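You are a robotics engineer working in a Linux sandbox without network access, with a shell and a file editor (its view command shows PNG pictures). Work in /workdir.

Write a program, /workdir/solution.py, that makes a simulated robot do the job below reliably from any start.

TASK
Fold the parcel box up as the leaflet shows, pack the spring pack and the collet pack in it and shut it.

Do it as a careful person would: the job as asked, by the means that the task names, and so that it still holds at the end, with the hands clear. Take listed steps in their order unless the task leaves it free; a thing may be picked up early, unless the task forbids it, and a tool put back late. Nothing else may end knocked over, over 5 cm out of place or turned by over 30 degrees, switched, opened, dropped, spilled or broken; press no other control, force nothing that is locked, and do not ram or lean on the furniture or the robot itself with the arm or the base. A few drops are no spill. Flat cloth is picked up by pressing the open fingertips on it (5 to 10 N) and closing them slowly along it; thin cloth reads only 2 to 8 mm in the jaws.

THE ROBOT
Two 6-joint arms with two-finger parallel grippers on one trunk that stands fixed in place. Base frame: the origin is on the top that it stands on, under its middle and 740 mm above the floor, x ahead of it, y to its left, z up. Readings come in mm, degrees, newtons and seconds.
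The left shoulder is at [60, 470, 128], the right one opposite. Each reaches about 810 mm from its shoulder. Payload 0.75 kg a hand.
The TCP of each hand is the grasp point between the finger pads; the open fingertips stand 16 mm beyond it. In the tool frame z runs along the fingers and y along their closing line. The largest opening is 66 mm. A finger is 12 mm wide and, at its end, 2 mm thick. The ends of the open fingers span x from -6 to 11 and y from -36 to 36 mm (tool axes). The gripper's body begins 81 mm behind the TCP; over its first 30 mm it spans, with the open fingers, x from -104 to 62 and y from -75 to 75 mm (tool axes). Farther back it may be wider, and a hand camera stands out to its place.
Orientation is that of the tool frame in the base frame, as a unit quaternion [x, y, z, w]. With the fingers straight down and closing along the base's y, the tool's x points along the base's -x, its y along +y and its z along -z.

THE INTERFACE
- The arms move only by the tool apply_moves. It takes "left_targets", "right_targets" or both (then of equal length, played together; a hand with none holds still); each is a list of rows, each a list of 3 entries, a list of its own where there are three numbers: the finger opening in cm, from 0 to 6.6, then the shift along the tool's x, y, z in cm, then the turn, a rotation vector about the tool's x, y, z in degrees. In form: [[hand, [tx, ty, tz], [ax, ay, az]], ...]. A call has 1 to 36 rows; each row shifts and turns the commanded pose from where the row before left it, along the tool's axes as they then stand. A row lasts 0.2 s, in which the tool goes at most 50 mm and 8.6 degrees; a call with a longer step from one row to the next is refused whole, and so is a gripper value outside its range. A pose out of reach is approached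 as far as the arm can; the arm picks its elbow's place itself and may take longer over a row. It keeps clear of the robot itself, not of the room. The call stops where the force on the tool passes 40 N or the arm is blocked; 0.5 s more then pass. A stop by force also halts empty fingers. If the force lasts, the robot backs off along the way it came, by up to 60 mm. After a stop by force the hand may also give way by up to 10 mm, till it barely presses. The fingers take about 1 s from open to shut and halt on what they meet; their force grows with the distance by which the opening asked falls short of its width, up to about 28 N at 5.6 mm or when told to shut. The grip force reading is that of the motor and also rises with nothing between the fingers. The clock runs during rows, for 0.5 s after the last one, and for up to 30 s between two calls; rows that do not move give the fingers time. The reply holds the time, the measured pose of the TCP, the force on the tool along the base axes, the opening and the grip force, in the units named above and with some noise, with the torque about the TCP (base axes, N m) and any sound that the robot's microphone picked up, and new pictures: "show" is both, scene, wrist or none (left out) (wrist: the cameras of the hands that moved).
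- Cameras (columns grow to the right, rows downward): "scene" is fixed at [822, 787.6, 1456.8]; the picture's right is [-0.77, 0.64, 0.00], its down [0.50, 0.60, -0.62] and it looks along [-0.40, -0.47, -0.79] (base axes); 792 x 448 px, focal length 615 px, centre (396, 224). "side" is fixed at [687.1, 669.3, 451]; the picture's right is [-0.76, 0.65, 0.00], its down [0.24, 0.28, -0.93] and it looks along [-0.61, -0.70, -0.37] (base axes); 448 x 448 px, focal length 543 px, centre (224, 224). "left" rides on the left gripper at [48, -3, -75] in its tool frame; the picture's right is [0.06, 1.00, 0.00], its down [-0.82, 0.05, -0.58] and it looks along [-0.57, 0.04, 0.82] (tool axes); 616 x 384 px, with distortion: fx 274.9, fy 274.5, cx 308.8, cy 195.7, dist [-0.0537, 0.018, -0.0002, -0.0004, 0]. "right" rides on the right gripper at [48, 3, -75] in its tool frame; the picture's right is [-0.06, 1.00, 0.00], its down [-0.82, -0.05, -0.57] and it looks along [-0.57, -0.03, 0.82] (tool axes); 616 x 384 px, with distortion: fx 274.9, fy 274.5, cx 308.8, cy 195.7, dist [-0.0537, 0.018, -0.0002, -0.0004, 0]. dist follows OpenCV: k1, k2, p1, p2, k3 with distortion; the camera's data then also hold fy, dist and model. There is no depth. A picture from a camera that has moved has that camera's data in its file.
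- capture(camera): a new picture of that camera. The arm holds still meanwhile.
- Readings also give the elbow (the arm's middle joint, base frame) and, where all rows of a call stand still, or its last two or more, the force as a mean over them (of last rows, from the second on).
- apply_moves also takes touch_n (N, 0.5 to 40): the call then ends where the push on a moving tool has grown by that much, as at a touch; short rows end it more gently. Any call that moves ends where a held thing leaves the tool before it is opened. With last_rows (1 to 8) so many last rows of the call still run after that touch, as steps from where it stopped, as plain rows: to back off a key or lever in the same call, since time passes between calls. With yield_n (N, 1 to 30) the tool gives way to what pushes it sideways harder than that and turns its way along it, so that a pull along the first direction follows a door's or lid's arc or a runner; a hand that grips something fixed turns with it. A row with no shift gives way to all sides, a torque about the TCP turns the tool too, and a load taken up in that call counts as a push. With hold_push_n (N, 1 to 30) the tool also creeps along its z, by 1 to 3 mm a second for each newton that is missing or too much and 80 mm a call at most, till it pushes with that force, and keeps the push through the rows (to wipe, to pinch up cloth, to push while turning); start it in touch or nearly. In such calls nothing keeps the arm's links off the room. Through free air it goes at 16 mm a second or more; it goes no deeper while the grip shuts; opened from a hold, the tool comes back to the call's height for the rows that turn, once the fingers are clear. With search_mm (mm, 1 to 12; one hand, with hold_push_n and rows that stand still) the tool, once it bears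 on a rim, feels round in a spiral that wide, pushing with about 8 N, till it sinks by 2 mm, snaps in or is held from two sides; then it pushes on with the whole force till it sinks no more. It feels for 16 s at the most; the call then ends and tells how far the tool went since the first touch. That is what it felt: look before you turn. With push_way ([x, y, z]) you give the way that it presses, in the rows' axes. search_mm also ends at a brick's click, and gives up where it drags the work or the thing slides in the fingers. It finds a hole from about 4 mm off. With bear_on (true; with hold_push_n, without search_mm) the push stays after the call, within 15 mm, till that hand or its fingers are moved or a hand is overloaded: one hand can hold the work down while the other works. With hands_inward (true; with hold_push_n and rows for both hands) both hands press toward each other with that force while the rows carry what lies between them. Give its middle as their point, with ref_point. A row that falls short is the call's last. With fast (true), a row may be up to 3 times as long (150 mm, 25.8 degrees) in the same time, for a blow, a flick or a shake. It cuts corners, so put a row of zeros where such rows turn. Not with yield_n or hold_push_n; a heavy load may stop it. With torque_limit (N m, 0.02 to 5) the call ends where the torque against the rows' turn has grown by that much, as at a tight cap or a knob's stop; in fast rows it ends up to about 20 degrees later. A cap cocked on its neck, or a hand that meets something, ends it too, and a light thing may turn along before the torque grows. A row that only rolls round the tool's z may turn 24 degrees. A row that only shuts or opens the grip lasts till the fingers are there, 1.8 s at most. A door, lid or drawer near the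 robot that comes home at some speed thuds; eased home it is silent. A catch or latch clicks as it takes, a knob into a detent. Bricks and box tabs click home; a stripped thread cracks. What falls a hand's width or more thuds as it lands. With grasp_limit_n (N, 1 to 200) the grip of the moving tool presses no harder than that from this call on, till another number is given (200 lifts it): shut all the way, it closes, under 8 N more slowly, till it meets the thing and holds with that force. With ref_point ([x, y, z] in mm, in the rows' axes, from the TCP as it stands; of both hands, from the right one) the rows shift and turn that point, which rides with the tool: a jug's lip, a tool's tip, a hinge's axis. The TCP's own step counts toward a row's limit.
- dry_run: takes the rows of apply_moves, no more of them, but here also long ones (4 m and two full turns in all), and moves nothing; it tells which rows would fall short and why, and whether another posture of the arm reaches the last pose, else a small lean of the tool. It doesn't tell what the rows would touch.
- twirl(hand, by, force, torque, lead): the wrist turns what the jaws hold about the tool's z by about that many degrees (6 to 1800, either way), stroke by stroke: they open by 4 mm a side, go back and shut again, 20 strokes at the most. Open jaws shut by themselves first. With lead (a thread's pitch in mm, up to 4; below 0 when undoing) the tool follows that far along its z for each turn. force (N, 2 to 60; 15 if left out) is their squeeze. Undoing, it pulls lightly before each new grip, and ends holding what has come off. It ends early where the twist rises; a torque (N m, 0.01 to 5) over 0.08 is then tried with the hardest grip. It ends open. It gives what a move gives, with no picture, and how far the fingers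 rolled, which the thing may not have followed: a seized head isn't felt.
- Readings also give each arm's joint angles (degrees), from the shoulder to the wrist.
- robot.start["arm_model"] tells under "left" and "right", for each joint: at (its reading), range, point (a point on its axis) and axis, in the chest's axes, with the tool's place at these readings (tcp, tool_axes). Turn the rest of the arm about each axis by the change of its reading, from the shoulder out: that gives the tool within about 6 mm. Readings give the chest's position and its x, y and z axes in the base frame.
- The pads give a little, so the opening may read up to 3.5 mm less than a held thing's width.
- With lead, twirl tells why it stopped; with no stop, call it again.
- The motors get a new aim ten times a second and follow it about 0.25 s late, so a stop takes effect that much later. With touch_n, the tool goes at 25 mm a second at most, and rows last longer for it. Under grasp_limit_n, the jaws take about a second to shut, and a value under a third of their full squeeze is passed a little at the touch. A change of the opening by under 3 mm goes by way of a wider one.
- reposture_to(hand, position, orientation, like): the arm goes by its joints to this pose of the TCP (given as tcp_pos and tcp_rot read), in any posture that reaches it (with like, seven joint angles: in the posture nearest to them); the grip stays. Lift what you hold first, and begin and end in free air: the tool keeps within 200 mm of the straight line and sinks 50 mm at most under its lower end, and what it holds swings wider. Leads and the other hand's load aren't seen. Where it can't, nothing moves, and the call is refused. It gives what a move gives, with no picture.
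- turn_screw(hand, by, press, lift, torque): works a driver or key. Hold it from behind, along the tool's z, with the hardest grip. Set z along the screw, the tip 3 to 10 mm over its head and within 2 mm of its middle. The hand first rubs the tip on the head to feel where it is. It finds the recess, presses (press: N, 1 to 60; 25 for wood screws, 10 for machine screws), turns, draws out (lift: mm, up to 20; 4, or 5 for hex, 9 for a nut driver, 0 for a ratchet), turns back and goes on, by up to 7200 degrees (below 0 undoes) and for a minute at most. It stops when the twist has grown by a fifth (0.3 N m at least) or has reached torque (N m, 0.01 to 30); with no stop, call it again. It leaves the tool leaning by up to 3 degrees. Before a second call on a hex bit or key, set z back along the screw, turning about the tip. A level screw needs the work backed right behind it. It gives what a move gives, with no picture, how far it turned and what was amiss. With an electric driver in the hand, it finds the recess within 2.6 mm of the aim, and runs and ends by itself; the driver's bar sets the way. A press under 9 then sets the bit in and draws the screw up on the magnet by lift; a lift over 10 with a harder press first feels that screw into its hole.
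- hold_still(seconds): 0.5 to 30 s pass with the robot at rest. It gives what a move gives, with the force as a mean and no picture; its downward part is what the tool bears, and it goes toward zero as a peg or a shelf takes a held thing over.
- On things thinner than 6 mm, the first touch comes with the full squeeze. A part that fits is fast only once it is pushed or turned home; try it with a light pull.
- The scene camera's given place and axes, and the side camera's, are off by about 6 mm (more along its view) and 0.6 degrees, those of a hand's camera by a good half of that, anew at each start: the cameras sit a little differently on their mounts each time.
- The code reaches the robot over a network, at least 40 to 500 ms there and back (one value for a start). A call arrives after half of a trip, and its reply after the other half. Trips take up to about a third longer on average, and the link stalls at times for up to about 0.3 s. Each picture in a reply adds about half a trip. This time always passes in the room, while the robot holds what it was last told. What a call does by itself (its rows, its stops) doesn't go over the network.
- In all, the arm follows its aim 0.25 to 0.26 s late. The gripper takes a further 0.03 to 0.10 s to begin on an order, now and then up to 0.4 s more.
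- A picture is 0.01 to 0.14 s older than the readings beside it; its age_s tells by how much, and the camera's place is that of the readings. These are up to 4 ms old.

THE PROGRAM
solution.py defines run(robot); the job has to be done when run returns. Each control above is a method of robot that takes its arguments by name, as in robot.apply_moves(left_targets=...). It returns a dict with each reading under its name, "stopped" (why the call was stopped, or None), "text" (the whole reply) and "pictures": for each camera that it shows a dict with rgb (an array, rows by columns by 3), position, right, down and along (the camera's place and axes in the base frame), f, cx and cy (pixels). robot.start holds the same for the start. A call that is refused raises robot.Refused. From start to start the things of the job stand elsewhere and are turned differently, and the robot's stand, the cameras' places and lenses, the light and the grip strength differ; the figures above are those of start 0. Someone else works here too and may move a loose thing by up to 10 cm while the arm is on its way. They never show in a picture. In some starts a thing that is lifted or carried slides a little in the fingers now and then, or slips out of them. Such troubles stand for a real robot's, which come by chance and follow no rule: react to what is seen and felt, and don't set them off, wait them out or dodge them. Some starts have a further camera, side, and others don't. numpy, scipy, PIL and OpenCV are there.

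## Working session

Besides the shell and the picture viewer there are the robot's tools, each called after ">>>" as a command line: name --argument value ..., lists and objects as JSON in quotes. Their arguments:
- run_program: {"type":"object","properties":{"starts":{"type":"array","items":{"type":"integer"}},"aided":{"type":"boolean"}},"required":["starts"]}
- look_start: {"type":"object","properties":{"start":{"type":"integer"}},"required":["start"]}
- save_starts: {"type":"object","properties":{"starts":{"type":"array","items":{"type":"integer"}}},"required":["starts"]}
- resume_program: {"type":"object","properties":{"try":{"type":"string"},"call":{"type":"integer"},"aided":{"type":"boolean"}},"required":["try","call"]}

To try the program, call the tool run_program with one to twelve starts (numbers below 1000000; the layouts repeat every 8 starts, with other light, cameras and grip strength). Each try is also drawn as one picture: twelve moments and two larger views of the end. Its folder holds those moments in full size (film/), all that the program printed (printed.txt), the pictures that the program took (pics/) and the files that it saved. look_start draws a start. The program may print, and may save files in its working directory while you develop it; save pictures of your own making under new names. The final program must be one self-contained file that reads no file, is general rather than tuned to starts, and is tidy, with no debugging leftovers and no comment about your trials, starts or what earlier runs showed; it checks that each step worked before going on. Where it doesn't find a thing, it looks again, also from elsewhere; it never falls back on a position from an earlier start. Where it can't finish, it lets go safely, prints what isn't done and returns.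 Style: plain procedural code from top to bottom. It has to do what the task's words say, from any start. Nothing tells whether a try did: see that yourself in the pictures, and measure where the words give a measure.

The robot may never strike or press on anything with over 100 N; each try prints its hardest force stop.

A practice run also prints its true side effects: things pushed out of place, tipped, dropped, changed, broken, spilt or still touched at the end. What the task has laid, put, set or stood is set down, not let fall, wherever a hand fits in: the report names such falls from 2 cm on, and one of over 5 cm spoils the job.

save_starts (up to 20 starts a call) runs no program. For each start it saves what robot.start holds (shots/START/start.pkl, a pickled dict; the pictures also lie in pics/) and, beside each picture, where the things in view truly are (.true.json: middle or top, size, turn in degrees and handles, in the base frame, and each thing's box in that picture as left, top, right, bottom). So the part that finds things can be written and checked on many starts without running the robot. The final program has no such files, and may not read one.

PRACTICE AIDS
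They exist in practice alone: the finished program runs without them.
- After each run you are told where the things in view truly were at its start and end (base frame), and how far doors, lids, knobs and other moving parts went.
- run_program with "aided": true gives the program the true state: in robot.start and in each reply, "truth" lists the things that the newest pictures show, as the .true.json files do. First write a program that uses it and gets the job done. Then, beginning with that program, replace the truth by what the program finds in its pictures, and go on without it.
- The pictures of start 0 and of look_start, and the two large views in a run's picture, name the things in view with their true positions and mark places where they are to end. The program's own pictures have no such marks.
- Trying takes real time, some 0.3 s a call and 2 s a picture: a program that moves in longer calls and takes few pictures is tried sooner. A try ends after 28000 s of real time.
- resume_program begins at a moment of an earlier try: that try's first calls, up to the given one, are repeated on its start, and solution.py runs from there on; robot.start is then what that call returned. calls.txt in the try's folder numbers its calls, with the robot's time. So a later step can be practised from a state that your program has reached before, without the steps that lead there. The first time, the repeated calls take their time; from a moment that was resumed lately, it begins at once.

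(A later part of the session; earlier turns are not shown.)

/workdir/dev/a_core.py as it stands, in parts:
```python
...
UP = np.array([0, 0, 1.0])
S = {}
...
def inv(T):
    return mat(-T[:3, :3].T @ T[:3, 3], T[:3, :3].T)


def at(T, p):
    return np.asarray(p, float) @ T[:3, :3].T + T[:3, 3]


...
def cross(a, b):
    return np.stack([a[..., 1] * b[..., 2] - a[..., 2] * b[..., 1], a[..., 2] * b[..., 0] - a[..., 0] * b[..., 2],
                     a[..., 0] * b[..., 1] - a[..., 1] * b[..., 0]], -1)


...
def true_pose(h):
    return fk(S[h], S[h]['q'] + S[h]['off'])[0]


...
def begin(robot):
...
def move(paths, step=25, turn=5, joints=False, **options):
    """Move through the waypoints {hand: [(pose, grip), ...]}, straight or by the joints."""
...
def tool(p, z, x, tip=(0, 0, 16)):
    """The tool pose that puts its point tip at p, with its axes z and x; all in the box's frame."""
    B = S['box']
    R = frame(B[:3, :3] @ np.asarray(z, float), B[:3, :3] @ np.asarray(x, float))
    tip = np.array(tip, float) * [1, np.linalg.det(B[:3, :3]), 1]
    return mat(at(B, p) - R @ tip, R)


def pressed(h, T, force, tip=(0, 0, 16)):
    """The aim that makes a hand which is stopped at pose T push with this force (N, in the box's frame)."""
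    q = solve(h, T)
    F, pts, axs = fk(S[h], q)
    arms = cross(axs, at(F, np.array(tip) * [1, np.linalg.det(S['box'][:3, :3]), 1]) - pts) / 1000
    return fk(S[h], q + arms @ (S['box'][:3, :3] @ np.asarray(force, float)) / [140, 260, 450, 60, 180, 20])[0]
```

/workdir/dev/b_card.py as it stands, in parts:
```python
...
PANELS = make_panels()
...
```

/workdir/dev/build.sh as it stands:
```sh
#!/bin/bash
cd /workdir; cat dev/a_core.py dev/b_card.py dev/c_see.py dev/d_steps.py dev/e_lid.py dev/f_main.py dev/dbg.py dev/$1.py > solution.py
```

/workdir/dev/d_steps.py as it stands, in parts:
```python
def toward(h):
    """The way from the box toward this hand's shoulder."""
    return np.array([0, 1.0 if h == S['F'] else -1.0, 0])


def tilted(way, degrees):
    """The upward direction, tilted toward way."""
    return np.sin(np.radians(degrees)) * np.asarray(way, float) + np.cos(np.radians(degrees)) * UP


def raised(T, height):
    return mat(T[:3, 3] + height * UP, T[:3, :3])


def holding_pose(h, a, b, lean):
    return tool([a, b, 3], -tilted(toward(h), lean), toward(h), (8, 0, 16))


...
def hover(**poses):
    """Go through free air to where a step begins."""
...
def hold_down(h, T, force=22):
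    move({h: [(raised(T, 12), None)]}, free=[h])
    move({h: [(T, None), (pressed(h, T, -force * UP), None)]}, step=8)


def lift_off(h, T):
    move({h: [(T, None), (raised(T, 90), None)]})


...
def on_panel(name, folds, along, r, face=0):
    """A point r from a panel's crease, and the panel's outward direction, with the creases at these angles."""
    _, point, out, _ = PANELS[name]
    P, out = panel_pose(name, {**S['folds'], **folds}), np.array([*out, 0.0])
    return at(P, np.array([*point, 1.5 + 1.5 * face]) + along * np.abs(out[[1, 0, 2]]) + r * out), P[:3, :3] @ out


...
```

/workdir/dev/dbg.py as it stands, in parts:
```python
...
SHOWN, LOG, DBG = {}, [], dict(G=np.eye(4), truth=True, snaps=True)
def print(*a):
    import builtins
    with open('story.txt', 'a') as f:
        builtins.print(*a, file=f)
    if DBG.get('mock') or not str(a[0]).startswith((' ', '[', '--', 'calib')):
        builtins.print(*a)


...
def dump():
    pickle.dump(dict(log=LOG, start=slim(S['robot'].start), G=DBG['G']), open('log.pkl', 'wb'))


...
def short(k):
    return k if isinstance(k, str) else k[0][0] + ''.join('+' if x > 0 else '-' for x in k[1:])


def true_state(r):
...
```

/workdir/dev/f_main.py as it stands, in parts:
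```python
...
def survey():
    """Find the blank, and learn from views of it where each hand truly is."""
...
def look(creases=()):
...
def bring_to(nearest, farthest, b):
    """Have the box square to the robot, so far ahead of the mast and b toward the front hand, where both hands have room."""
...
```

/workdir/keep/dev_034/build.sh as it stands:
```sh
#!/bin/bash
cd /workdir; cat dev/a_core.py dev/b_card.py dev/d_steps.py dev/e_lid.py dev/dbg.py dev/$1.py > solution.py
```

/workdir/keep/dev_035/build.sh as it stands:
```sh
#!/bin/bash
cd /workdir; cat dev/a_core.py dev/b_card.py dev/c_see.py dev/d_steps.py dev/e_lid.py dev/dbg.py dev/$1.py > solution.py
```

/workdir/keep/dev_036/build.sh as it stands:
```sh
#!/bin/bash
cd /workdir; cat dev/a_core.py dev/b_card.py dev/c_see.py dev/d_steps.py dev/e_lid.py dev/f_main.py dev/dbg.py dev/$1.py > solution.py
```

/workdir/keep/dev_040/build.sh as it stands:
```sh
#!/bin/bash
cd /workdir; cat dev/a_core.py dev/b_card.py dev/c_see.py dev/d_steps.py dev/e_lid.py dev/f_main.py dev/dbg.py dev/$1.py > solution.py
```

>>> run_program --starts '[24,29,31]' --aided true

```text
start 24: the program ran to its end; ended at 608 s after 247 calls; force stops 0; side effects: none; picture: runs/041_start24/film.png
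truly, at the start (base frame, mm): parcel box middle [166.0, -2.0, 2.0], turned 174.0 degrees; spring pack middle [79.0, 306.0, 9.0], turned -155.0 degrees; parcel box inside top [165.0, -4.0, 3.0], turned 174.0 degrees; collet pack middle [217.0, 252.0, 9.0], turned 161.0 degrees; parcel box left side middle [283.0, -14.0, 2.0], turned to 0.0 degrees (shut 90.0, open 0.0); parcel box left front ear middle [295.0, 108.0, 2.0], turned to -0.0 degrees (shut 90.0, open 0.0); parcel box left back ear middle [271.0, -136.0, 2.0], turned to 0.0 degrees (shut 90.0, open 0.0); parcel box front wall middle [178.0, 121.0, 2.0], turned to -0.0 degrees (shut 90.0, open 0.0); parcel box wall top middle [181.0, 150.0, 2.0], turned to -0.0 degrees (shut 90.0, open 0.0); parcel box back wall middle [153.0, -125.0, 2.0], turned to -0.0 degrees (shut 90.0, open 0.0); parcel box inner wall middle [184.0, 180.0, 2.0], turned to -0.0 degrees (shut 90.0, open 0.0); parcel box right side middle [48.0, 10.0, 2.0], turned to 0.0 degrees (shut 90.0, open 0.0); parcel box left lid wing middle [249.0, -256.0, 2.0], turned to 0.0 degrees (shut 90.0, open 0.0); parcel box right front ear middle [60.0, 132.0, 2.0], turned to -0.0 degrees (shut 90.0, open 0.0); parcel box right back ear middle [36.0, -112.0, 2.0], turned to 0.0 degrees (shut 90.0, open 0.0); parcel box lid middle [142.0, -242.0, 2.0], turned to 0.0 degrees (shut 90.0, open 0.0)
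truly, at the end (base frame, mm): parcel box middle [203.0, -21.0, 2.0], turned 174.0 degrees; spring pack middle [79.0, 306.0, 9.0], turned -155.0 degrees; parcel box inside top [203.0, -23.0, 3.0], turned 174.0 degrees; collet pack middle [217.0, 252.0, 9.0], turned 161.0 degrees; parcel box left back ear middle [269.0, -131.0, 37.0], turned to 70.0 degrees (shut 90.0, open 0.0); parcel box inner wall middle [221.0, 160.0, 2.0], turned to 0.9 degrees (shut 90.0, open 0.0); parcel box left front ear middle [289.0, 74.0, 37.0], turned to 70.5 degrees (shut 90.0, open 0.0); parcel box wall top middle [218.0, 131.0, 2.0], turned to 0.9 degrees (shut 90.0, open 0.0); parcel box right front ear middle [134.0, 94.0, 36.0], turned to 58.8 degrees (shut 90.0, open 0.0); parcel box lid middle [180.0, -261.0, 2.0], turned to 0.1 degrees (shut 90.0, open 0.0); parcel box front wall middle [215.0, 101.0, 2.0], turned to 0.0 degrees (shut 90.0, open 0.0); parcel box back wall middle [191.0, -144.0, 2.0], turned to -0.1 degrees (shut 90.0, open 0.0); parcel box left lid wing middle [287.0, -275.0, 2.0], turned to 0.3 degrees (shut 90.0, open 0.0); parcel box right back ear middle [116.0, -116.0, 37.0], turned to 70.3 degrees (shut 90.0, open 0.0); parcel box right lid wing middle [72.0, -254.0, 2.0], turned to 0.3 degrees (shut 90.0, open 0.0); parcel box lid flap middle [169.0, -374.0, 2.0], turned to 0.3 degrees (shut 90.0, open 0.0)
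truly, parts that move: parcel box left side turns from 90 (shut) to 0 (open) degrees: 0 at the start, 0 to 85.1 on the way, 67.2 at the end; parcel box left front ear turns from 90 (shut) to 0 (open) degrees: -0 at the start, -0.8 to 140.1 on the way, 70.5 at the end; parcel box left back ear turns from 90 (shut) to 0 (open) degrees: 0 at the start, -0.9 to 139.2 on the way, 70 at the end; parcel box front wall turns from 90 (shut) to 0 (open) degrees: -0 at the start, -0.5 to 0.3 on the way, 0 at the end; parcel box wall top turns from 90 (shut) to 0 (open) degrees: -0 at the start, -0.5 to 3.8 on the way, 0.9 at the end; parcel box back wall turns from 90 (shut) to 0 (open) degrees: -0 at the start, -0.2 to 0.2 on the way, -0.1 at the end; parcel box inner wall turns from 90 (shut) to 0 (open) degrees: -0 at the start, -0 to 3.4 on the way, 0.9 at the end; parcel box right side turns from 90 (shut) to 0 (open) degrees: 0 at the start, 0 to 85 on the way, 65.2 at the end
far side: the right hand's grip reads 7.2 mm
top: the left hand's grip reads 0.0 mm
top: the left hand's grip reads 0.2 mm
top: the left hand's grip reads 0.0 mm
STUCK top

start 29: the program ran to its end; ended at 505 s after 213 calls; force stops 0; side effects: none; picture: runs/041_start29/film.png
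truly, at the start (base frame, mm): parcel box middle [212.0, 14.0, 2.0], turned -169.0 degrees; spring pack middle [4.0, 331.0, 9.0], turned 149.0 degrees; parcel box inside top [212.0, 12.0, 3.0], turned -169.0 degrees; collet pack middle [189.0, 345.0, 9.0], turned -164.0 degrees; parcel box lid flap middle [280.0, -334.0, 2.0], turned to 0.0 degrees (shut 90.0, open 0.0); parcel box left front ear middle [304.0, 157.0, 2.0], turned to -0.0 degrees (shut 90.0, open 0.0); parcel box inner wall middle [177.0, 193.0, 2.0], turned to -0.0 degrees (shut 90.0, open 0.0); parcel box left lid wing middle [364.0, -206.0, 2.0], turned to 0.0 degrees (shut 90.0, open 0.0); parcel box wall top middle [182.0, 164.0, 2.0], turned to -0.0 degrees (shut 90.0, open 0.0); parcel box lid middle [258.0, -223.0, 2.0], turned to 0.0 degrees (shut 90.0, open 0.0); parcel box front wall middle [188.0, 135.0, 2.0], turned to -0.0 degrees (shut 90.0, open 0.0); parcel box right lid wing middle [153.0, -247.0, 2.0], turned to 0.0 degrees (shut 90.0, open 0.0); parcel box left side middle [328.0, 36.0, 2.0], turned to 0.0 degrees (shut 90.0, open 0.0); parcel box right front ear middle [72.0, 111.0, 2.0], turned to -0.0 degrees (shut 90.0, open 0.0); parcel box left back ear middle [351.0, -84.0, 2.0], turned to 0.0 degrees (shut 90.0, open 0.0); parcel box back wall middle [235.0, -107.0, 2.0], turned to -0.0 degrees (shut 90.0, open 0.0)
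truly, at the end (base frame, mm): parcel box middle [195.0, -22.0, 2.0], turned 168.0 degrees; spring pack middle [4.0, 331.0, 9.0], turned 149.0 degrees; parcel box inside top [195.0, -23.0, 3.0], turned 168.0 degrees; collet pack middle [189.0, 345.0, 9.0], turned -164.0 degrees; parcel box left back ear middle [248.0, -138.0, 37.0], turned to 70.7 degrees (shut 90.0, open 0.0); parcel box inner wall middle [234.0, 157.0, 2.0], turned to 0.7 degrees (shut 90.0, open 0.0); parcel box wall top middle [228.0, 128.0, 2.0], turned to 0.7 degrees (shut 90.0, open 0.0); parcel box left front ear middle [292.0, 63.0, 37.0], turned to 71.0 degrees (shut 90.0, open 0.0); parcel box left lid wing middle [249.0, -284.0, 2.0], turned to 0.1 degrees (shut 90.0, open 0.0); parcel box right front ear middle [140.0, 101.0, 36.0], turned to 59.5 degrees (shut 90.0, open 0.0); parcel box front wall middle [222.0, 99.0, 2.0], turned to 0.0 degrees (shut 90.0, open 0.0); parcel box back wall middle [169.0, -142.0, 2.0], turned to -0.1 degrees (shut 90.0, open 0.0); parcel box lid middle [144.0, -257.0, 2.0], turned to 0.0 degrees (shut 90.0, open 0.0); parcel box right back ear middle [97.0, -106.0, 37.0], turned to 69.6 degrees (shut 90.0, open 0.0); parcel box left side middle [295.0, -43.0, 26.0], turned to 67.5 degrees (shut 90.0, open 0.0); parcel box lid flap middle [120.0, -368.0, 2.0], turned to 0.1 degrees (shut 90.0, open 0.0)
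truly, parts that move: parcel box lid flap turns from 90 (shut) to 0 (open) degrees: 0 at the start, 0 to 0.1 on the way, 0.1 at the end; parcel box left front ear turns from 90 (shut) to 0 (open) degrees: -0 at the start, -1.2 to 139.9 on the way, 71 at the end; parcel box inner wall turns from 90 (shut) to 0 (open) degrees: -0 at the start, -0 to 1.9 on the way, 0.7 at the end; parcel box left lid wing turns from 90 (shut) to 0 (open) degrees: 0 at the start, 0 to 0.2 on the way, 0.1 at the end; parcel box wall top turns from 90 (shut) to 0 (open) degrees: -0 at the start, -0.5 to 2.3 on the way, 0.7 at the end; parcel box lid turns from 90 (shut) to 0 (open) degrees: 0 at the start, -0.1 to 0.2 on the way, 0 at the end; parcel box front wall turns from 90 (shut) to 0 (open) degrees: -0 at the start, -1.1 to 0.3 on the way, 0 at the end; parcel box right lid wing turns from 90 (shut) to 0 (open) degrees: 0 at the start, 0 to 0.3 on the way, 0.2 at the end
top: the left hand's grip reads 0.2 mm
top: the left hand's grip reads 0.0 mm
top: the left hand's grip reads 0.0 mm
STUCK top

start 31: the program ran to its end; ended at 595 s after 252 calls; force stops 4, the hardest at 46 N; side effects: none; picture: runs/041_start31/film.png
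truly, at the start (base frame, mm): parcel box middle [158.0, 7.0, 2.0], turned -3.0 degrees; spring pack middle [270.0, -292.0, 9.0], turned -15.0 degrees; parcel box inside top [158.0, 8.0, 3.0], turned -3.0 degrees; collet pack middle [34.0, -340.0, 9.0], turned 22.0 degrees; parcel box lid flap middle [174.0, 361.0, 2.0], turned to 0.0 degrees (shut 90.0, open 0.0); parcel box right lid wing middle [276.0, 246.0, 2.0], turned to 0.0 degrees (shut 90.0, open 0.0); parcel box inner wall middle [150.0, -176.0, 2.0], turned to -0.0 degrees (shut 90.0, open 0.0); parcel box right front ear middle [270.0, -121.0, 2.0], turned to -0.0 degrees (shut 90.0, open 0.0); parcel box lid middle [168.0, 248.0, 2.0], turned to 0.0 degrees (shut 90.0, open 0.0); parcel box wall top middle [151.0, -146.0, 2.0], turned to -0.0 degrees (shut 90.0, open 0.0); parcel box front wall middle [152.0, -117.0, 2.0], turned to -0.0 degrees (shut 90.0, open 0.0); parcel box right back ear middle [281.0, 124.0, 2.0], turned to 0.0 degrees (shut 90.0, open 0.0)
truly, at the end (base frame, mm): parcel box middle [219.0, 6.0, 2.0], turned 0.0 degrees; spring pack middle [270.0, -292.0, 9.0], turned -15.0 degrees; parcel box inside top [219.0, 7.0, 3.0], turned 0.0 degrees; collet pack middle [34.0, -340.0, 9.0], turned 22.0 degrees; parcel box inner wall middle [219.0, -171.0, 20.0], turned to 1.4 degrees (shut 90.0, open 0.0); parcel box right front ear middle [295.0, -96.0, 37.0], turned to 71.8 degrees (shut 90.0, open 0.0); parcel box right back ear middle [295.0, 109.0, 37.0], turned to 70.6 degrees (shut 90.0, open 0.0); parcel box wall top middle [219.0, -147.0, 3.0], turned to 32.9 degrees (shut 90.0, open 0.0); parcel box lid middle [219.0, 247.0, 2.0], turned to -0.0 degrees (shut 90.0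, open 0.0); parcel box front wall middle [219.0, -117.0, 2.0], turned to -0.1 degrees (shut 90.0, open 0.0); parcel box left front ear middle [142.0, -96.0, 37.0], turned to 72.4 degrees (shut 90.0, open 0.0); parcel box back wall middle [219.0, 129.0, 2.0], turned to 0.0 degrees (shut 90.0, open 0.0); parcel box left back ear middle [142.0, 109.0, 37.0], turned to 70.3 degrees (shut 90.0, open 0.0); parcel box right lid wing middle [327.0, 251.0, 2.0], turned to 0.3 degrees (shut 90.0, open 0.0); parcel box left lid wing middle [111.0, 250.0, 2.0], turned to 0.2 degrees (shut 90.0, open 0.0); parcel box lid flap middle [219.0, 360.0, 2.0], turned to 0.2 degrees (shut 90.0, open 0.0)
truly, parts that move: parcel box lid flap turns from 90 (shut) to 0 (open) degrees: 0 at the start, 0 to 0.3 on the way, 0.2 at the end; parcel box right lid wing turns from 90 (shut) to 0 (open) degrees: 0 at the start, 0 to 0.3 on the way, 0.3 at the end; parcel box inner wall turns from 90 (shut) to 0 (open) degrees: -0 at the start, -0 to 15.5 on the way, 1.4 at the end; parcel box right front ear turns from 90 (shut) to 0 (open) degrees: -0 at the start, -1.1 to 139.3 on the way, 71.8 at the end; parcel box lid turns from 90 (shut) to 0 (open) degrees: 0 at the start, -0.1 to 0.2 on the way, -0 at the end; parcel box wall top turns from 90 (shut) to 0 (open) degrees: -0 at the start, -0.6 to 75.3 on the way, 32.9 at the end; parcel box front wall turns from 90 (shut) to 0 (open) degrees: -0 at the start, -0.7 to 1 on the way, -0.1 at the end; parcel box right back ear turns from 90 (shut) to 0 (open) degrees: 0 at the start, -0.9 to 139.5 on the way, 70.6 at the end
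STOP stopped in row 7 (right hand): the force on the tool passed its limit at 40 N (the readings are from after the stop); the commanded pose is now the measured one []
far side: stopped in row 7 (right hand): the force on the tool passed its limit at 40 N (the readings are from after the stop); the commanded pose is now the measured one
top: the right hand's grip reads 0.1 mm
STOP stopped in row 4 (right hand): the force on the tool passed its limit at 45 N (the readings are from after the stop); the commanded pose is now the measured one []
front: stopped in row 4 (right hand): the force on the tool passed its limit at 45 N (the readings are from after the stop); the commanded pose is now the measured one
STOP stopped in row 5 (right hand): the force on the tool passed its limit at 40 N (the readings are from after the stop); the commanded pose is now the measured one []
front: stopped in row 5 (right hand): the force on the tool passed its limit at 40 N (the readings are from after the stop); the commanded pose is now the measured one
STOP stopped in row 5 (right hand): the force on the tool passed its limit at 46 N (the readings are from after the stop); the commanded pose is now the measured one []
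front: stopped in row 5 (right hand): the force on the tool passed its limit at 46 N (the readings are from after the stop); the commanded pose is now the measured one
STUCK front
```

```bash
cd /workdir; ls runs | tail -3; cat runs/041_start24/story.txt | cut -c1-200
```

```text
041_start24
041_start29
041_start31
calibrated 7 [164.3  -3.1] [-0.  -0.2  0.2  1.4 -0.9 -0.4] [-1.  -0.1  0.   1.8  1.7  0.5]
[10] t=48 look [164.2  -3.3] err[ 0.1 -0.3  0. ] moved[-0.1 -0.  -0. ] |
-- far side
  [17] slid [ 3.9  3.9 -2.8] 
[21] t=68 look [168.7 -24.2] err[ 0.1 -0.4  0.1] moved[ 3.6  1.2 -2. ] |
  [28] touch [-0.5  0.1 -0.2] 
      r at[142.9 -69.3   1. ] off[35.7 -9.9  7.9] F[27.4  3.9  8.4] g66.0
  [30] lifted [ 3.5  0.6 -1. ] 
      r at[104.4 -67.3  23.1] off[-0.4 -1.5 -1.3] F[ 4.2  4.9 -2.9] g65.9
  [33] swept [-4.3 -1.8 -3.2]  s+=61
far side: the right hand's grip reads 7.2 mm
    in fold_side:696 lift_flap:686 check_grip:641
[44] t=120 look [143.8 -26.5] err[ 0.2  0.1 -0.1] moved[-24.9  -3.6  -1.2] s+:5/nan |
  [51] slid [-3.5 -0.8 -1.4]  s+=39
[55] t=140 look [165.6 -25.5] err[-0.  -0.1  0.1] moved[ 0.6 -0.4 -1.4] |
  [62] touch [ 4.3 -0.  -0. ]  s+=43
      r at[120.1 -62.2   1.1] off[12.6 -2.8  8.1] F[ 7.9 -0.3  8.9] g66.0
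  [64] lifted [ 5.3  0.  -0. ]  s+=66
      r at[107.4 -67.7  20.7] off[ 2.4 -1.9 -3.7] F[ 7.2 10.2 -4.8] g66.0
  [67] swept [ 5.5 -0.2 -0.2]  s+=80
[74] t=188 look [164.5 -26.2] err[ 0.2  0.2 -0.2] moved[-1.3 -1.   0.3] s+:66/nan |
-- near side
  [81] slid [-7.7  0.3  0.5]  s+=67
[85] t=209 look [223.6 -32.3] err[-0.  -0.   0.2] moved[-0.4 -0.3  0.4] |
  [92] touch [0.1 0.1 0. ] 
      r at[-143.6  -71.6    0.8] off[-31.1   3.4   2.4] F[-25.8  -5.2  14.9] g66.1
  [94] lifted [0.5 0.1 0.5]  s-=41
      r at[-130.5  -72.2   34.9] off[-21.    5.4   5. ] F[-16.8  -1.6   3.5] g66.0
  [97] swept [1.1 0.1 0.6]  s-=69
[104] t=256 look [223.9 -33.8] err[-0.3 -0.5  0.2] moved[ 0.7 -1.  -0.3] s-:66/nan |
-- ear
  [111] slid [ 4.1 -3.5 -0.2] 
[115] t=275 look [215.2 -21.4] err[ 0.2 -0.2  0. ] moved[ 2.  -1.2 -0.2] |
[125] t=307 look [215.3 -21.4] err[ 0.3 -0.5 -0. ] moved[0.  0.3 0. ] e-+:73/70 | e-+=70
-- ear
[135] t=340 look [214.6 -21. ] err[ 0.2 -0.2 -0.1] moved[-0.7  0.   0.3] e++:71/71 | e++=71
-- ear
[145] t=373 look [214.6 -21.3] err[ 0.2 -0.4 -0.1] moved[0. 0. 0.] e--:68/70 | e--=70
-- ear
[155] t=405 look [213.7 -21.9] err[ 0.  -0.3 -0.1] moved[-0.7 -0.7 -0.3] e+-:72/70 | e+-=70
-- top
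  [162] touch [-16.8  -5.5  -3. ]  e-+=62
      l at[ 51.5 202.    3. ] off[ 7.8  9.3 -1.2] F[ 2.3 15.8  1.6] g66.0
  [164] lifted [-17.2  -5.3  -3.2] 
      l at[ 44.7 192.1  40.8] off[-0.6  1.5  0.8] F[-0.3  1.1 -5.2] g66.0
  [167] swept [-17.2  -5.5  -3.2] 
top: the left hand's grip reads 0.0 mm
    in crease_top:701 lift_flap:686 check_grip:641
[178] t=460 look [196.6 -27.5] err[ 0.2 -0.5  0. ] moved[-17.1  -5.5  -3.2] top:-3/1 front:2/0 |
  [185] slid [-2.2  1.1 -0.8] 
[189] t=479 look [210.6 -18.3] err[-0.1 -0.2  0.1] moved[-0.3  1.8 -0.2] |
  [196] touch [-11.8  -5.3  -4.1]  inner=3 top=4
      l at[ 51.4 200.    3.7] off[ 7.4  7.1 -0.4] F[ 1.  15.6  1. ] g65.8
  [198] lifted [-12.   -4.7  -4.2]  inner=1 top=1
      l at[ 44.6 190.4  41.9] off[-0.9 -0.2  1.7] F[-0.1  0.6 -5.1] g65.7
  [201] swept [-11.8  -4.9  -4.2] 
top: the left hand's grip reads 0.2 mm
    in crease_top:701 lift_flap:686 check_grip:641
[212] t=534 look [199.1 -23.2] err[-0.  -0.1 -0.1] moved[-11.6  -5.   -4.2] top:-5/1 front:2/0 | e-+=59
  [219] slid [-0.7 -0.1 -2. ]  s-=65
[223] t=553 look [212.7 -19.2] err[ 0.3 -0.1  0.2] moved[ 1.4  0.8 -1.7] |
  [230] touch [-10.9  -4.2  -4.1] 
      l at[ 50.3 202.6   1.3] off[ 7.  10.4 -2.7] F[ 1.1 15.3  1.5] g66.3
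  [232] lifted [-11.1  -4.   -4.3] 
      l at[ 43.6 191.6  41.3] off[-1.6  1.4  1.3] F[-0.4  1.7 -5.2] g66.3
  [235] swept [-10.9  -4.   -4.1] 
top: the left hand's grip reads 0.0 mm
    in crease_top:701 lift_flap:686 check_grip:641
[246] t=608 look [201.  -22.9] err[-0.3 -0.5 -0.1] moved[-10.9  -3.6  -4.2] top:-2/1 front:1/0 |
STUCK top
```

```bash
cd /workdir; cat runs/041_start29/story.txt | cut -c1-200; cat runs/041_start31/story.txt | cut -c1-200
```

```text
calibrated 7 [205.8  11.1] [-0.   0.5  0.1  0.5  1.3 -0.9] [ 0.7 -0.   0.5 -2.2  0.7 -3.6]
[10] t=46 look [205.7  11.3] err[-0.1  0.2  0. ] moved[-0. -0.  0.] |
-- far side
  [17] slid [5.7 5.2 3.7] 
[21] t=65 look [195.  -24.4] err[-0.2  0.2 -0. ] moved[3.2 0.4 2.5] |
  [28] touch [-0.8 -0.5 -0.5] 
      r at[141.7 -71.4  -1.8] off[ 33.3 -15.9   6.4] F[30.5  5.5  0.5] g66.1
  [30] lifted [-0.8 -0.5 -0.5]  s+=48
      r at[124.8 -70.7  33.2] off[19.4 -7.8 10.4] F[14.3  3.9  1.5] g66.0
  [33] swept [-0.8 -0.3 -0.6]  s+=74
[40] t=111 look [194.6 -24.3] err[-0.3  0.3 -0.1] moved[-0.3  0.   0.3] s+:66/nan |
-- near side
  [47] slid [-4.1  0.2  1.6]  s+=67
[51] t=128 look [223.9 -31.4] err[-0.3  0.1 -0.1] moved[0.2 0.5 1.3] |
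  [58] touch [ 0.2  0.1 -0.1] 
      r at[-143.2  -73.    -0. ] off[-30.1   2.4   1.3] F[-26.9  -2.9   9.7] g66.0
  [60] lifted [1.2 0.  0.5]  s-=43
      r at[-128.5  -74.1   35.9] off[-18.5   3.8   5.8] F[-14.   -0.6   0. ] g65.9
  [63] swept [1.4 0.  0.3]  s-=70
[70] t=173 look [225.3 -33.1] err[-0.3  0.  -0.2] moved[ 1.3 -1.7  0.3] s-:65/nan |
-- ear
  [77] slid [ 4.1 -1.6  0.4]  s-=67
[81] t=191 look [214.5 -19.3] err[-0.3  0.2 -0.1] moved[1.8 0.5 0.4] |
[91] t=222 look [215.3 -19.7] err[-0.2 -0.1 -0. ] moved[ 0.7 -0.  -0. ] e-+:67/71 | e-+=71
-- ear
[101] t=253 look [215.5 -19.7] err[-0.4  0.2 -0.1] moved[ 0.3 -0.3 -0. ] e++:72/71 | e++=71
-- ear
[111] t=284 look [215.8 -19.7] err[ 0.   0.2 -0. ] moved[ 0.  0. -0.] e--:71/70 | e--=70
-- ear
[121] t=315 look [215.9 -19.9] err[-0.3  0.3 -0.3] moved[ 0.3 -0.3  0.3] e+-:72/71 | e+-=71
-- top
  [128] touch [-16.4  -4.5  -2.6]  e-+=64
      l at[ 53.9 204.1   2.5] off[ 9.9 11.1 -1.6] F[ 2.9 15.4  1.4] g66.0
  [130] lifted [-18.2  -4.1  -3.5] 
      l at[ 46.5 190.9  40.3] off[1.1 0.2 0.2] F[-0.7  0.7 -5.4] g66.0
  [133] swept [-18.2  -3.9  -3.5] 
top: the left hand's grip reads 0.2 mm
    in crease_top:701 lift_flap:686 check_grip:641
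[144] t=367 look [197.8 -24.2] err[-0.3  0.   0.1] moved[-18.   -3.8  -3.6] top:-1/1 front:1/0 |
  [151] slid [-1.6 -0.2 -0.9] 
[155] t=384 look [211.2 -18.8] err[-0.3  0.4  0.2] moved[ 0.5  0.8 -0.8] |
  [162] touch [-13.1  -4.5  -4.6] 
      l at[ 53.6 201.5   3.2] off[ 9.8  8.9 -0.8] F[ 2.  14.8  1. ] g65.9
  [164] lifted [-13.5  -3.9  -4.8] 
      l at[ 46.1 191.5  42.4] off[0.7 1.1 2.3] F[-1.4 -0.3 -5.4] g65.9
  [167] swept [-13.5  -3.9  -4.8] 
top: the left hand's grip reads 0.0 mm
    in crease_top:701 lift_flap:686 check_grip:641
[178] t=436 look [197.6 -22.9] err[-0.3 -0.1  0. ] moved[-13.5  -3.9  -4.8] top:-3/0 front:1/0 | e-+=60
  [185] slid [-1.2  1.4 -2.9] 
[189] t=454 look [210.8 -18.1] err[-0.4  0.1 -0.1] moved[ 0.2  1.8 -2.3] |
  [196] touch [-21.1  -7.1  -9.9] 
      l at[ 46.5 194.3   4. ] off[3.2 2.3 0.2] F[-3.9  8.8  1.9] g66.1
  [198] lifted [-21.3  -7.   -9.9] 
      l at[ 47.3 189.8  42.3] off[ 2.2 -0.2  2.4] F[-1.2  1.9 -5.9] g66.1
  [201] swept [-21.3  -7.   -9.9] 
top: the left hand's grip reads 0.0 mm
    in crease_top:701 lift_flap:686 check_grip:641
[212] t=505 look [189.2 -24.5] err[-0.4 -0.1 -0.1] moved[-21.3  -7.2  -9.8] top:-3/1 front:1/0 |
STUCK top
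calibrated 7 [154.7   9.5] [ 0.6 -0.3  0.4 -2.1  0.3  1.2] [-0.9  0.4 -0.2  2.8  1.2  4.1]
[10] t=47 look [154.6   9.5] err[-0.1 -0.1 -0.1] moved[-0.1  0.1  0.1] |
-- far side
  [17] slid [-1.   0.8  0.8] 
[21] t=64 look [165.5  26.7] err[-0.2 -0.4  0.1] moved[ 0.7 -1.3  0.3] |
  [28] touch [-0.3 -0.7  0. ] 
      l at[143.2 -69.3   0.8] off[ 35.2 -10.7   8. ] F[26.3  1.9  3.7] g66.2
  [30] lifted [ 5.5  0.2 -0.4] 
      l at[106.6 -64.8  26.5] off[1.2 0.3 2.4] F[ 6.3  9.2 -2.7] g66.1
STOP stopped in row 7 (right hand): the force on the tool passed its limit at 40 N (the readings are from after the stop); the commanded pose is now the measured one []
far side: stopped in row 7 (right hand): the force on the tool passed its limit at 40 N (the readings are from after the stop); the commanded pose is now the measured one
    in fold_side:696 lift_flap:683 move:270 play:229
[42] t=108 look [165.9  26.6] err[-0.1 -0.3  0. ] moved[ 0.3 -0.  -1.5] s+:2/nan |
  [49] touch [-0.2 -0.1 -0. ] 
      l at[143.4 -70.8   0.7] off[ 35.6 -11.6   7.7] F[30.9  6.2  7.3] g65.8
  [51] lifted [-0.4  0.1 -0.3]  s+=57
      l at[113.8 -68.3  28.3] off[ 8.5 -2.6  3.9] F[12.   7.9 -1.4] g65.7
  [54] swept [-0.4  0.1 -0.3]  s+=73
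[61] t=154 look [163.7  25.6] err[-0.3 -0.3 -0.1] moved[-2.  1.  0.] s+:66/nan |
-- near side
  [68] slid [-6.8 -0.3  0.2]  s+=67
[72] t=172 look [225.3  32.2] err[-0.1 -0.2 -0. ] moved[1.3 0.  0.3] |
  [79] touch [ 0.1 -0.7 -0.1] 
      l at[-143.3  -72.9    0.4] off[-30.7   2.2   1.9] F[-25.6  -8.6  13.4] g66.3
  [81] lifted [ 0.5 -1.1  0.2]  s-=41
      l at[-130.5  -73.8   34.5] off[-21.    3.9   4.7] F[-15.6  -1.1   0.7] g66.2
  [84] swept [ 0.9 -1.1  0.2]  s-=70
[91] t=217 look [226.1  34.6] err[ 0.  -0.3 -0.1] moved[ 0.7 -2.3 -0.3] s-:65/nan |
-- ear
  [98] slid [ 4.8 -1.2  0. ] 
[102] t=234 look [215.8  18.3] err[ 0.1 -0.3  0. ] moved[ 2.7  2.  -0.3] |
[112] t=265 look [216.6  17.9] err[ 0.3 -0.6 -0.2] moved[0.7 0.7 0. ] e-+:66/70 | e-+=70
-- ear
[122] t=295 look [216.   17.5] err[-0.  -0.1  0.2] moved[-0.3 -0.  -0.3] e++:70/70 | e++=70
-- ear
[132] t=326 look [216.3  17.5] err[ 0.2 -0.2  0.2] moved[ 0.  0. -0.] e--:72/70 | e--=70
-- ear
[142] t=357 look [215.6  17.6] err[-0.4 -0.3  0. ] moved[ 0.  0. -0.] e+-:71/71 | e+-=71
-- top
  [149] touch [-14.9  -6.1  -2.3]  e-+=61
      r at[ 50.5 201.5   1.3] off[ 6.9  9.  -2.7] F[ 1.5 13.6  2.5] g65.9
  [151] lifted [-15.3  -6.3  -2.6] 
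      r at[ 45.5 191.7  38.4] off[ 0.2  1.3 -1.6] F[-0.2  0.2 -4.5] g65.9
  [154] swept [-15.3  -5.7  -2.6] 
top: the right hand's grip reads 0.1 mm
    in crease_top:701 lift_flap:686 check_grip:641
[165] t=408 look [200.5  23.3] err[-0.2 -0.1  0. ] moved[-15.2  -6.   -2.5] top:-0/1 front:1/0 |
  [172] slid [-0.4 -1.4 -1.1]  s-=66
[176] t=426 look [212.6  21. ] err[-0.   0.   0.1] moved[ 1.7 -1.  -0.9] |
  [183] touch [-9.4 -4.4 -3.2]  e-+=58
      r at[ 52.  202.    1.1] off[ 8.4  9.4 -2.9] F[ 2.6 15.4  2.4] g66.1
  [185] lifted [-10.2  -4.2  -3.7] 
      r at[ 46.  190.1  39.8] off[ 0.7 -0.3 -0.3] F[-0.9  1.4 -4.6] g65.7
  [188] swept [-12.6  -5.1  -5.1]  inner=14 top=56
[195] t=474 look [213.7  29.5] err[-0.3  0.5 -0.1] moved[ 1.5 -9.  -0.3] top:65/54 front:1/1 | e-+=73 inner=4
-- front
  [202] slid [ 1.9 -0.3  0. ] 
[206] t=492 look [215.2  17.4] err[-0.2  1.6 -0.2] moved[2.3 1.  0.3] |
STOP stopped in row 4 (right hand): the force on the tool passed its limit at 45 N (the readings are from after the stop); the commanded pose is now the measured one []
front: stopped in row 4 (right hand): the force on the tool passed its limit at 45 N (the readings are from after the stop); the commanded pose is now the measured one
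    in raise_front:754 move:270 play:229
[221] t=526 look [215.6  16.2] err[-0.1 -0.2 -0.2] moved[0.3 3.  0. ] top:31/34 front:-0/-0 | inner=1 top=34
STOP stopped in row 5 (right hand): the force on the tool passed its limit at 40 N (the readings are from after the stop); the commanded pose is now the measured one []
front: stopped in row 5 (right hand): the force on the tool passed its limit at 40 N (the readings are from after the stop); the commanded pose is now the measured one
    in raise_front:754 move:270 play:229
[236] t=561 look [215.8  11.6] err[-0.2 -0.3 -0.1] moved[ 0.4  4.7 -0.3] top:33/34 front:-0/-0 |
STOP stopped in row 5 (right hand): the force on the tool passed its limit at 46 N (the readings are from after the stop); the commanded pose is now the measured one []
front: stopped in row 5 (right hand): the force on the tool passed its limit at 46 N (the readings are from after the stop); the commanded pose is now the measured one
    in raise_front:754 move:270 play:229
[251] t=595 look [216.3   8.7] err[ 0.3 -0.3 -0. ] moved[0. 3. 0.] top:33/33 front:-0/-0 |
STUCK front
```

```bash
cd /workdir
cat > dev/exp12.py <<'E'


def trials(role, name, along, width, x, hold, cases):
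    helper = 'F' if role == 'K' else 'K'
    h, other = S[role], S[helper]
    out = np.array([*PANELS[name][2], 0.0])
    sign = np.sign(np.cross(-UP, x) @ out)

    def finger(angle, r, lean=16, gap=66, force=0, down=0):
        (p, way), tip = on_panel(name, {name: angle}, along, width + r), (3, sign * gap / 2, 16)
        T = tool(p, -tilted(out, lean), x, tip)
        return (pressed(h, T, -force * way - down * UP, tip) if force else T), gap

    def state():
        B, f, _ = true_state(S['last'])
        e = on_panel(name, f, along, width, -1)[0] if name in f else np.full(3, np.nan)
        T = inv(S['box'] if B is None else B) @ true_pose(h)
        p = at(T, np.array([3, sign * 33 * np.linalg.det(S['box'][:3, :3]), 16]))
        return f'tip {(p - e) @ out:5.1f} {p[1]:4.0f} {p[2]:4.1f} edge {e[2]:4.1f} L{np.degrees(np.arcsin(-T[:3, 2] @ out)):3.0f} Y{np.degrees(np.arcsin(T[:3, 0] @ out)):3.0f} F{(np.array(S["last"][h + "_wrist_force"]) @ S["box"][:3, :3]).round()}'

    hover(**{role: (raised(finger(0, 5, 0)[0], 90), 66), helper: (raised(hold, 90), 0)})
    move({h: [finger(12, 7)]}, free=[h])
    hold_down(other, hold)
    for push, lean, step, down, pre, up in cases:
        try:
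            move({h: [finger(0, 7, lean), finger(-4, 6, lean)]}, step=8)
            move({h: [finger(-4, 0, lean, force=pre, down=down)], other: [(pressed(other, hold, push / 2 * out - 22 * UP), 0)]}, step=5)
            a = state()
            move({h: [finger(t, 0, lean, force=push, down=-up) for t in (0, 4)]}, step=step, show='wrist')
            print(f' {short(name)} P{push} L{lean} S{step} D{down} pre{pre} up{up} | {a} | {state()}')
            move({h: [finger(8, 7, lean), finger(12, 7, lean)], other: [(pressed(other, hold, -22 * UP), 0)]}, step=10)
            B = true_state(S['last'])[0]
            if B is not None:
                S['box'] = B
        except Mishap as e:
            print(' ', push, lean, step, e)
            move({h: [finger(12, 7, lean)], other: [(pressed(other, hold, -22 * UP), 0)]}, step=10)
    lift_off(other, hold)
    move({h: [finger(90, 7, 8)]})


def run(robot):
    begin(robot)
    DBG['snaps'] = False
    survey()
    look()
    bring_to(160, 197, -25)
    cases = [(20, 16, 3, 3, 22, 2), (20, 16, 3, 3, 22, 2), (20, 8, 3, 3, 22, 2), (20, 16, 3, 3, 22, -3), (20, 16, 3, 8, 22, 2), (14, 16, 3, 3, 16, 2), (14, 8, 3, 3, 16, 2),
             (14, 16, 3, 3, 16, -3), (20, 24, 3, 3, 22, 2), (20, 16, 1, 3, 22, 2), (20, 16, 3, 3, 22, 2)]
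    trials('K', ('side', 1), -72, 53.1, toward(S['K']), holding_pose(S['F'], max(-25, 155 - S['box'][0, 3]), -37, 34), cases)
    look()
    dump()
E
dev/build.sh exp12
```

```text
(no output)
```

>>> run_program --starts '[24,31]' --aided true

```text
start 24: the program ran to its end; ended at 178 s after 73 calls; force stops 0; side effects: none; picture: runs/042_start24/film.png
truly, at the start (base frame, mm): parcel box middle [166.0, -2.0, 2.0], turned 174.0 degrees; spring pack middle [79.0, 306.0, 9.0], turned -155.0 degrees; parcel box inside top [165.0, -4.0, 3.0], turned 174.0 degrees; collet pack middle [217.0, 252.0, 9.0], turned 161.0 degrees; parcel box left side middle [283.0, -14.0, 2.0], turned to 0.0 degrees (shut 90.0, open 0.0); parcel box left front ear middle [295.0, 108.0, 2.0], turned to -0.0 degrees (shut 90.0, open 0.0); parcel box left back ear middle [271.0, -136.0, 2.0], turned to 0.0 degrees (shut 90.0, open 0.0); parcel box front wall middle [178.0, 121.0, 2.0], turned to -0.0 degrees (shut 90.0, open 0.0); parcel box wall top middle [181.0, 150.0, 2.0], turned to -0.0 degrees (shut 90.0, open 0.0); parcel box back wall middle [153.0, -125.0, 2.0], turned to -0.0 degrees (shut 90.0, open 0.0); parcel box inner wall middle [184.0, 180.0, 2.0], turned to -0.0 degrees (shut 90.0, open 0.0); parcel box right side middle [48.0, 10.0, 2.0], turned to 0.0 degrees (shut 90.0, open 0.0); parcel box left lid wing middle [249.0, -256.0, 2.0], turned to 0.0 degrees (shut 90.0, open 0.0); parcel box right front ear middle [60.0, 132.0, 2.0], turned to -0.0 degrees (shut 90.0, open 0.0); parcel box right back ear middle [36.0, -112.0, 2.0], turned to 0.0 degrees (shut 90.0, open 0.0); parcel box lid middle [142.0, -242.0, 2.0], turned to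 0.0 degrees (shut 90.0, open 0.0)
truly, at the end (base frame, mm): parcel box middle [163.0, -22.0, 2.0], turned 177.0 degrees; spring pack middle [79.0, 306.0, 9.0], turned -155.0 degrees; parcel box inside top [163.0, -24.0, 3.0], turned 177.0 degrees; collet pack middle [217.0, 252.0, 9.0], turned 161.0 degrees; parcel box inner wall middle [172.0, 160.0, 2.0], turned to -0.0 degrees (shut 90.0, open 0.0); parcel box lid middle [151.0, -263.0, 2.0], turned to -0.0 degrees (shut 90.0, open 0.0); parcel box wall top middle [171.0, 131.0, 2.0], turned to -0.0 degrees (shut 90.0, open 0.0); parcel box back wall middle [157.0, -145.0, 2.0], turned to 0.0 degrees (shut 90.0, open 0.0); parcel box front wall middle [169.0, 101.0, 2.0], turned to 0.0 degrees (shut 90.0, open 0.0); parcel box left lid wing middle [259.0, -272.0, 2.0], turned to 0.1 degrees (shut 90.0, open 0.0); parcel box left back ear middle [275.0, -150.0, 2.0], turned to 0.1 degrees (shut 90.0, open 0.0); parcel box left front ear middle [287.0, 94.0, 2.0], turned to 0.0 degrees (shut 90.0, open 0.0); parcel box right lid wing middle [43.0, -261.0, 2.0], turned to 0.2 degrees (shut 90.0, open 0.0); parcel box right back ear middle [39.0, -139.0, 2.0], turned to 0.2 degrees (shut 90.0, open 0.0); parcel box right front ear middle [51.0, 106.0, 2.0], turned to -0.0 degrees (shut 90.0, open 0.0); parcel box lid flap middle [146.0, -376.0, 2.0], turned to 0.1 degrees (shut 90.0, open 0.0)
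truly, parts that move: parcel box left side turns from 90 (shut) to 0 (open) degrees: 0 at the start, 0 to 5.2 on the way, 0.6 at the end; parcel box left front ear turns from 90 (shut) to 0 (open) degrees: -0 at the start, -0 to -0 on the way, 0 at the end; parcel box left back ear turns from 90 (shut) to 0 (open) degrees: 0 at the start, 0 to 0.1 on the way, 0.1 at the end; parcel box front wall turns from 90 (shut) to 0 (open) degrees: -0 at the start, -0 to -0 on the way, 0 at the end; parcel box wall top turns from 90 (shut) to 0 (open) degrees: -0 at the start, -0 to -0 on the way, -0 at the end; parcel box back wall turns from 90 (shut) to 0 (open) degrees: -0 at the start, -0 to 0.1 on the way, 0 at the end; parcel box inner wall turns from 90 (shut) to 0 (open) degrees: -0 at the start, -0 to -0 on the way, -0 at the end; parcel box right side turns from 90 (shut) to 0 (open) degrees: 0 at the start, 0 to 0.1 on the way, 0.1 at the end

start 31: the program ran to its end; ended at 166 s after 73 calls; force stops 0; side effects: none; picture: runs/042_start31/film.png
truly, at the start (base frame, mm): parcel box middle [158.0, 7.0, 2.0], turned -3.0 degrees; spring pack middle [270.0, -292.0, 9.0], turned -15.0 degrees; parcel box inside top [158.0, 8.0, 3.0], turned -3.0 degrees; collet pack middle [34.0, -340.0, 9.0], turned 22.0 degrees; parcel box lid flap middle [174.0, 361.0, 2.0], turned to 0.0 degrees (shut 90.0, open 0.0); parcel box right lid wing middle [276.0, 246.0, 2.0], turned to 0.0 degrees (shut 90.0, open 0.0); parcel box inner wall middle [150.0, -176.0, 2.0], turned to -0.0 degrees (shut 90.0, open 0.0); parcel box right front ear middle [270.0, -121.0, 2.0], turned to -0.0 degrees (shut 90.0, open 0.0); parcel box lid middle [168.0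, 248.0, 2.0], turned to 0.0 degrees (shut 90.0, open 0.0); parcel box wall top middle [151.0, -146.0, 2.0], turned to -0.0 degrees (shut 90.0, open 0.0); parcel box front wall middle [152.0, -117.0, 2.0], turned to -0.0 degrees (shut 90.0, open 0.0); parcel box right back ear middle [281.0, 124.0, 2.0], turned to 0.0 degrees (shut 90.0, open 0.0)
truly, at the end (base frame, mm): parcel box middle [163.0, 25.0, 2.0], turned 2.0 degrees; spring pack middle [270.0, -292.0, 9.0], turned -15.0 degrees; parcel box inside top [163.0, 27.0, 3.0], turned 2.0 degrees; collet pack middle [34.0, -340.0, 9.0], turned 22.0 degrees; parcel box inner wall middle [168.0, -158.0, 2.0], turned to -0.0 degrees (shut 90.0, open 0.0); parcel box wall top middle [167.0, -128.0, 2.0], turned to -0.0 degrees (shut 90.0, open 0.0); parcel box lid middle [156.0, 266.0, 2.0], turned to -0.0 degrees (shut 90.0, open 0.0); parcel box back wall middle [159.0, 148.0, 2.0], turned to 0.0 degrees (shut 90.0, open 0.0); parcel box front wall middle [166.0, -98.0, 2.0], turned to 0.0 degrees (shut 90.0, open 0.0); parcel box right lid wing middle [263.0, 273.0, 2.0], turned to 0.1 degrees (shut 90.0, open 0.0); parcel box right back ear middle [277.0, 151.0, 2.0], turned to 0.1 degrees (shut 90.0, open 0.0); parcel box right front ear middle [284.0, -94.0, 2.0], turned to 0.0 degrees (shut 90.0, open 0.0); parcel box left lid wing middle [48.0, 266.0, 2.0], turned to 0.1 degrees (shut 90.0, open 0.0); parcel box left back ear middle [41.0, 144.0, 2.0], turned to 0.2 degrees (shut 90.0, open 0.0); parcel box left front ear middle [48.0, -101.0, 2.0], turned to -0.0 degrees (shut 90.0, open 0.0); parcel box lid flap middle [152.0, 380.0, 2.0], turned to 0.0 degrees (shut 90.0, open 0.0)
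truly, parts that move: parcel box lid flap turns from 90 (shut) to 0 (open) degrees: 0 at the start, 0 to 0.1 on the way, 0 at the end; parcel box right lid wing turns from 90 (shut) to 0 (open) degrees: 0 at the start, 0 to 0.1 on the way, 0.1 at the end; parcel box inner wall turns from 90 (shut) to 0 (open) degrees: -0 at the start, -0 to -0 on the way, -0 at the end; parcel box right front ear turns from 90 (shut) to 0 (open) degrees: -0 at the start, -0 to -0 on the way, 0 at the end; parcel box lid turns from 90 (shut) to 0 (open) degrees: 0 at the start, -0.1 to 0 on the way, -0 at the end; parcel box wall top turns from 90 (shut) to 0 (open) degrees: -0 at the start, -0 to -0 on the way, -0 at the end; parcel box front wall turns from 90 (shut) to 0 (open) degrees: -0 at the start, -0 to -0 on the way, 0 at the end; parcel box right back ear turns from 90 (shut) to 0 (open) degrees: 0 at the start, 0 to 0.1 on the way, 0.1 at the end
```

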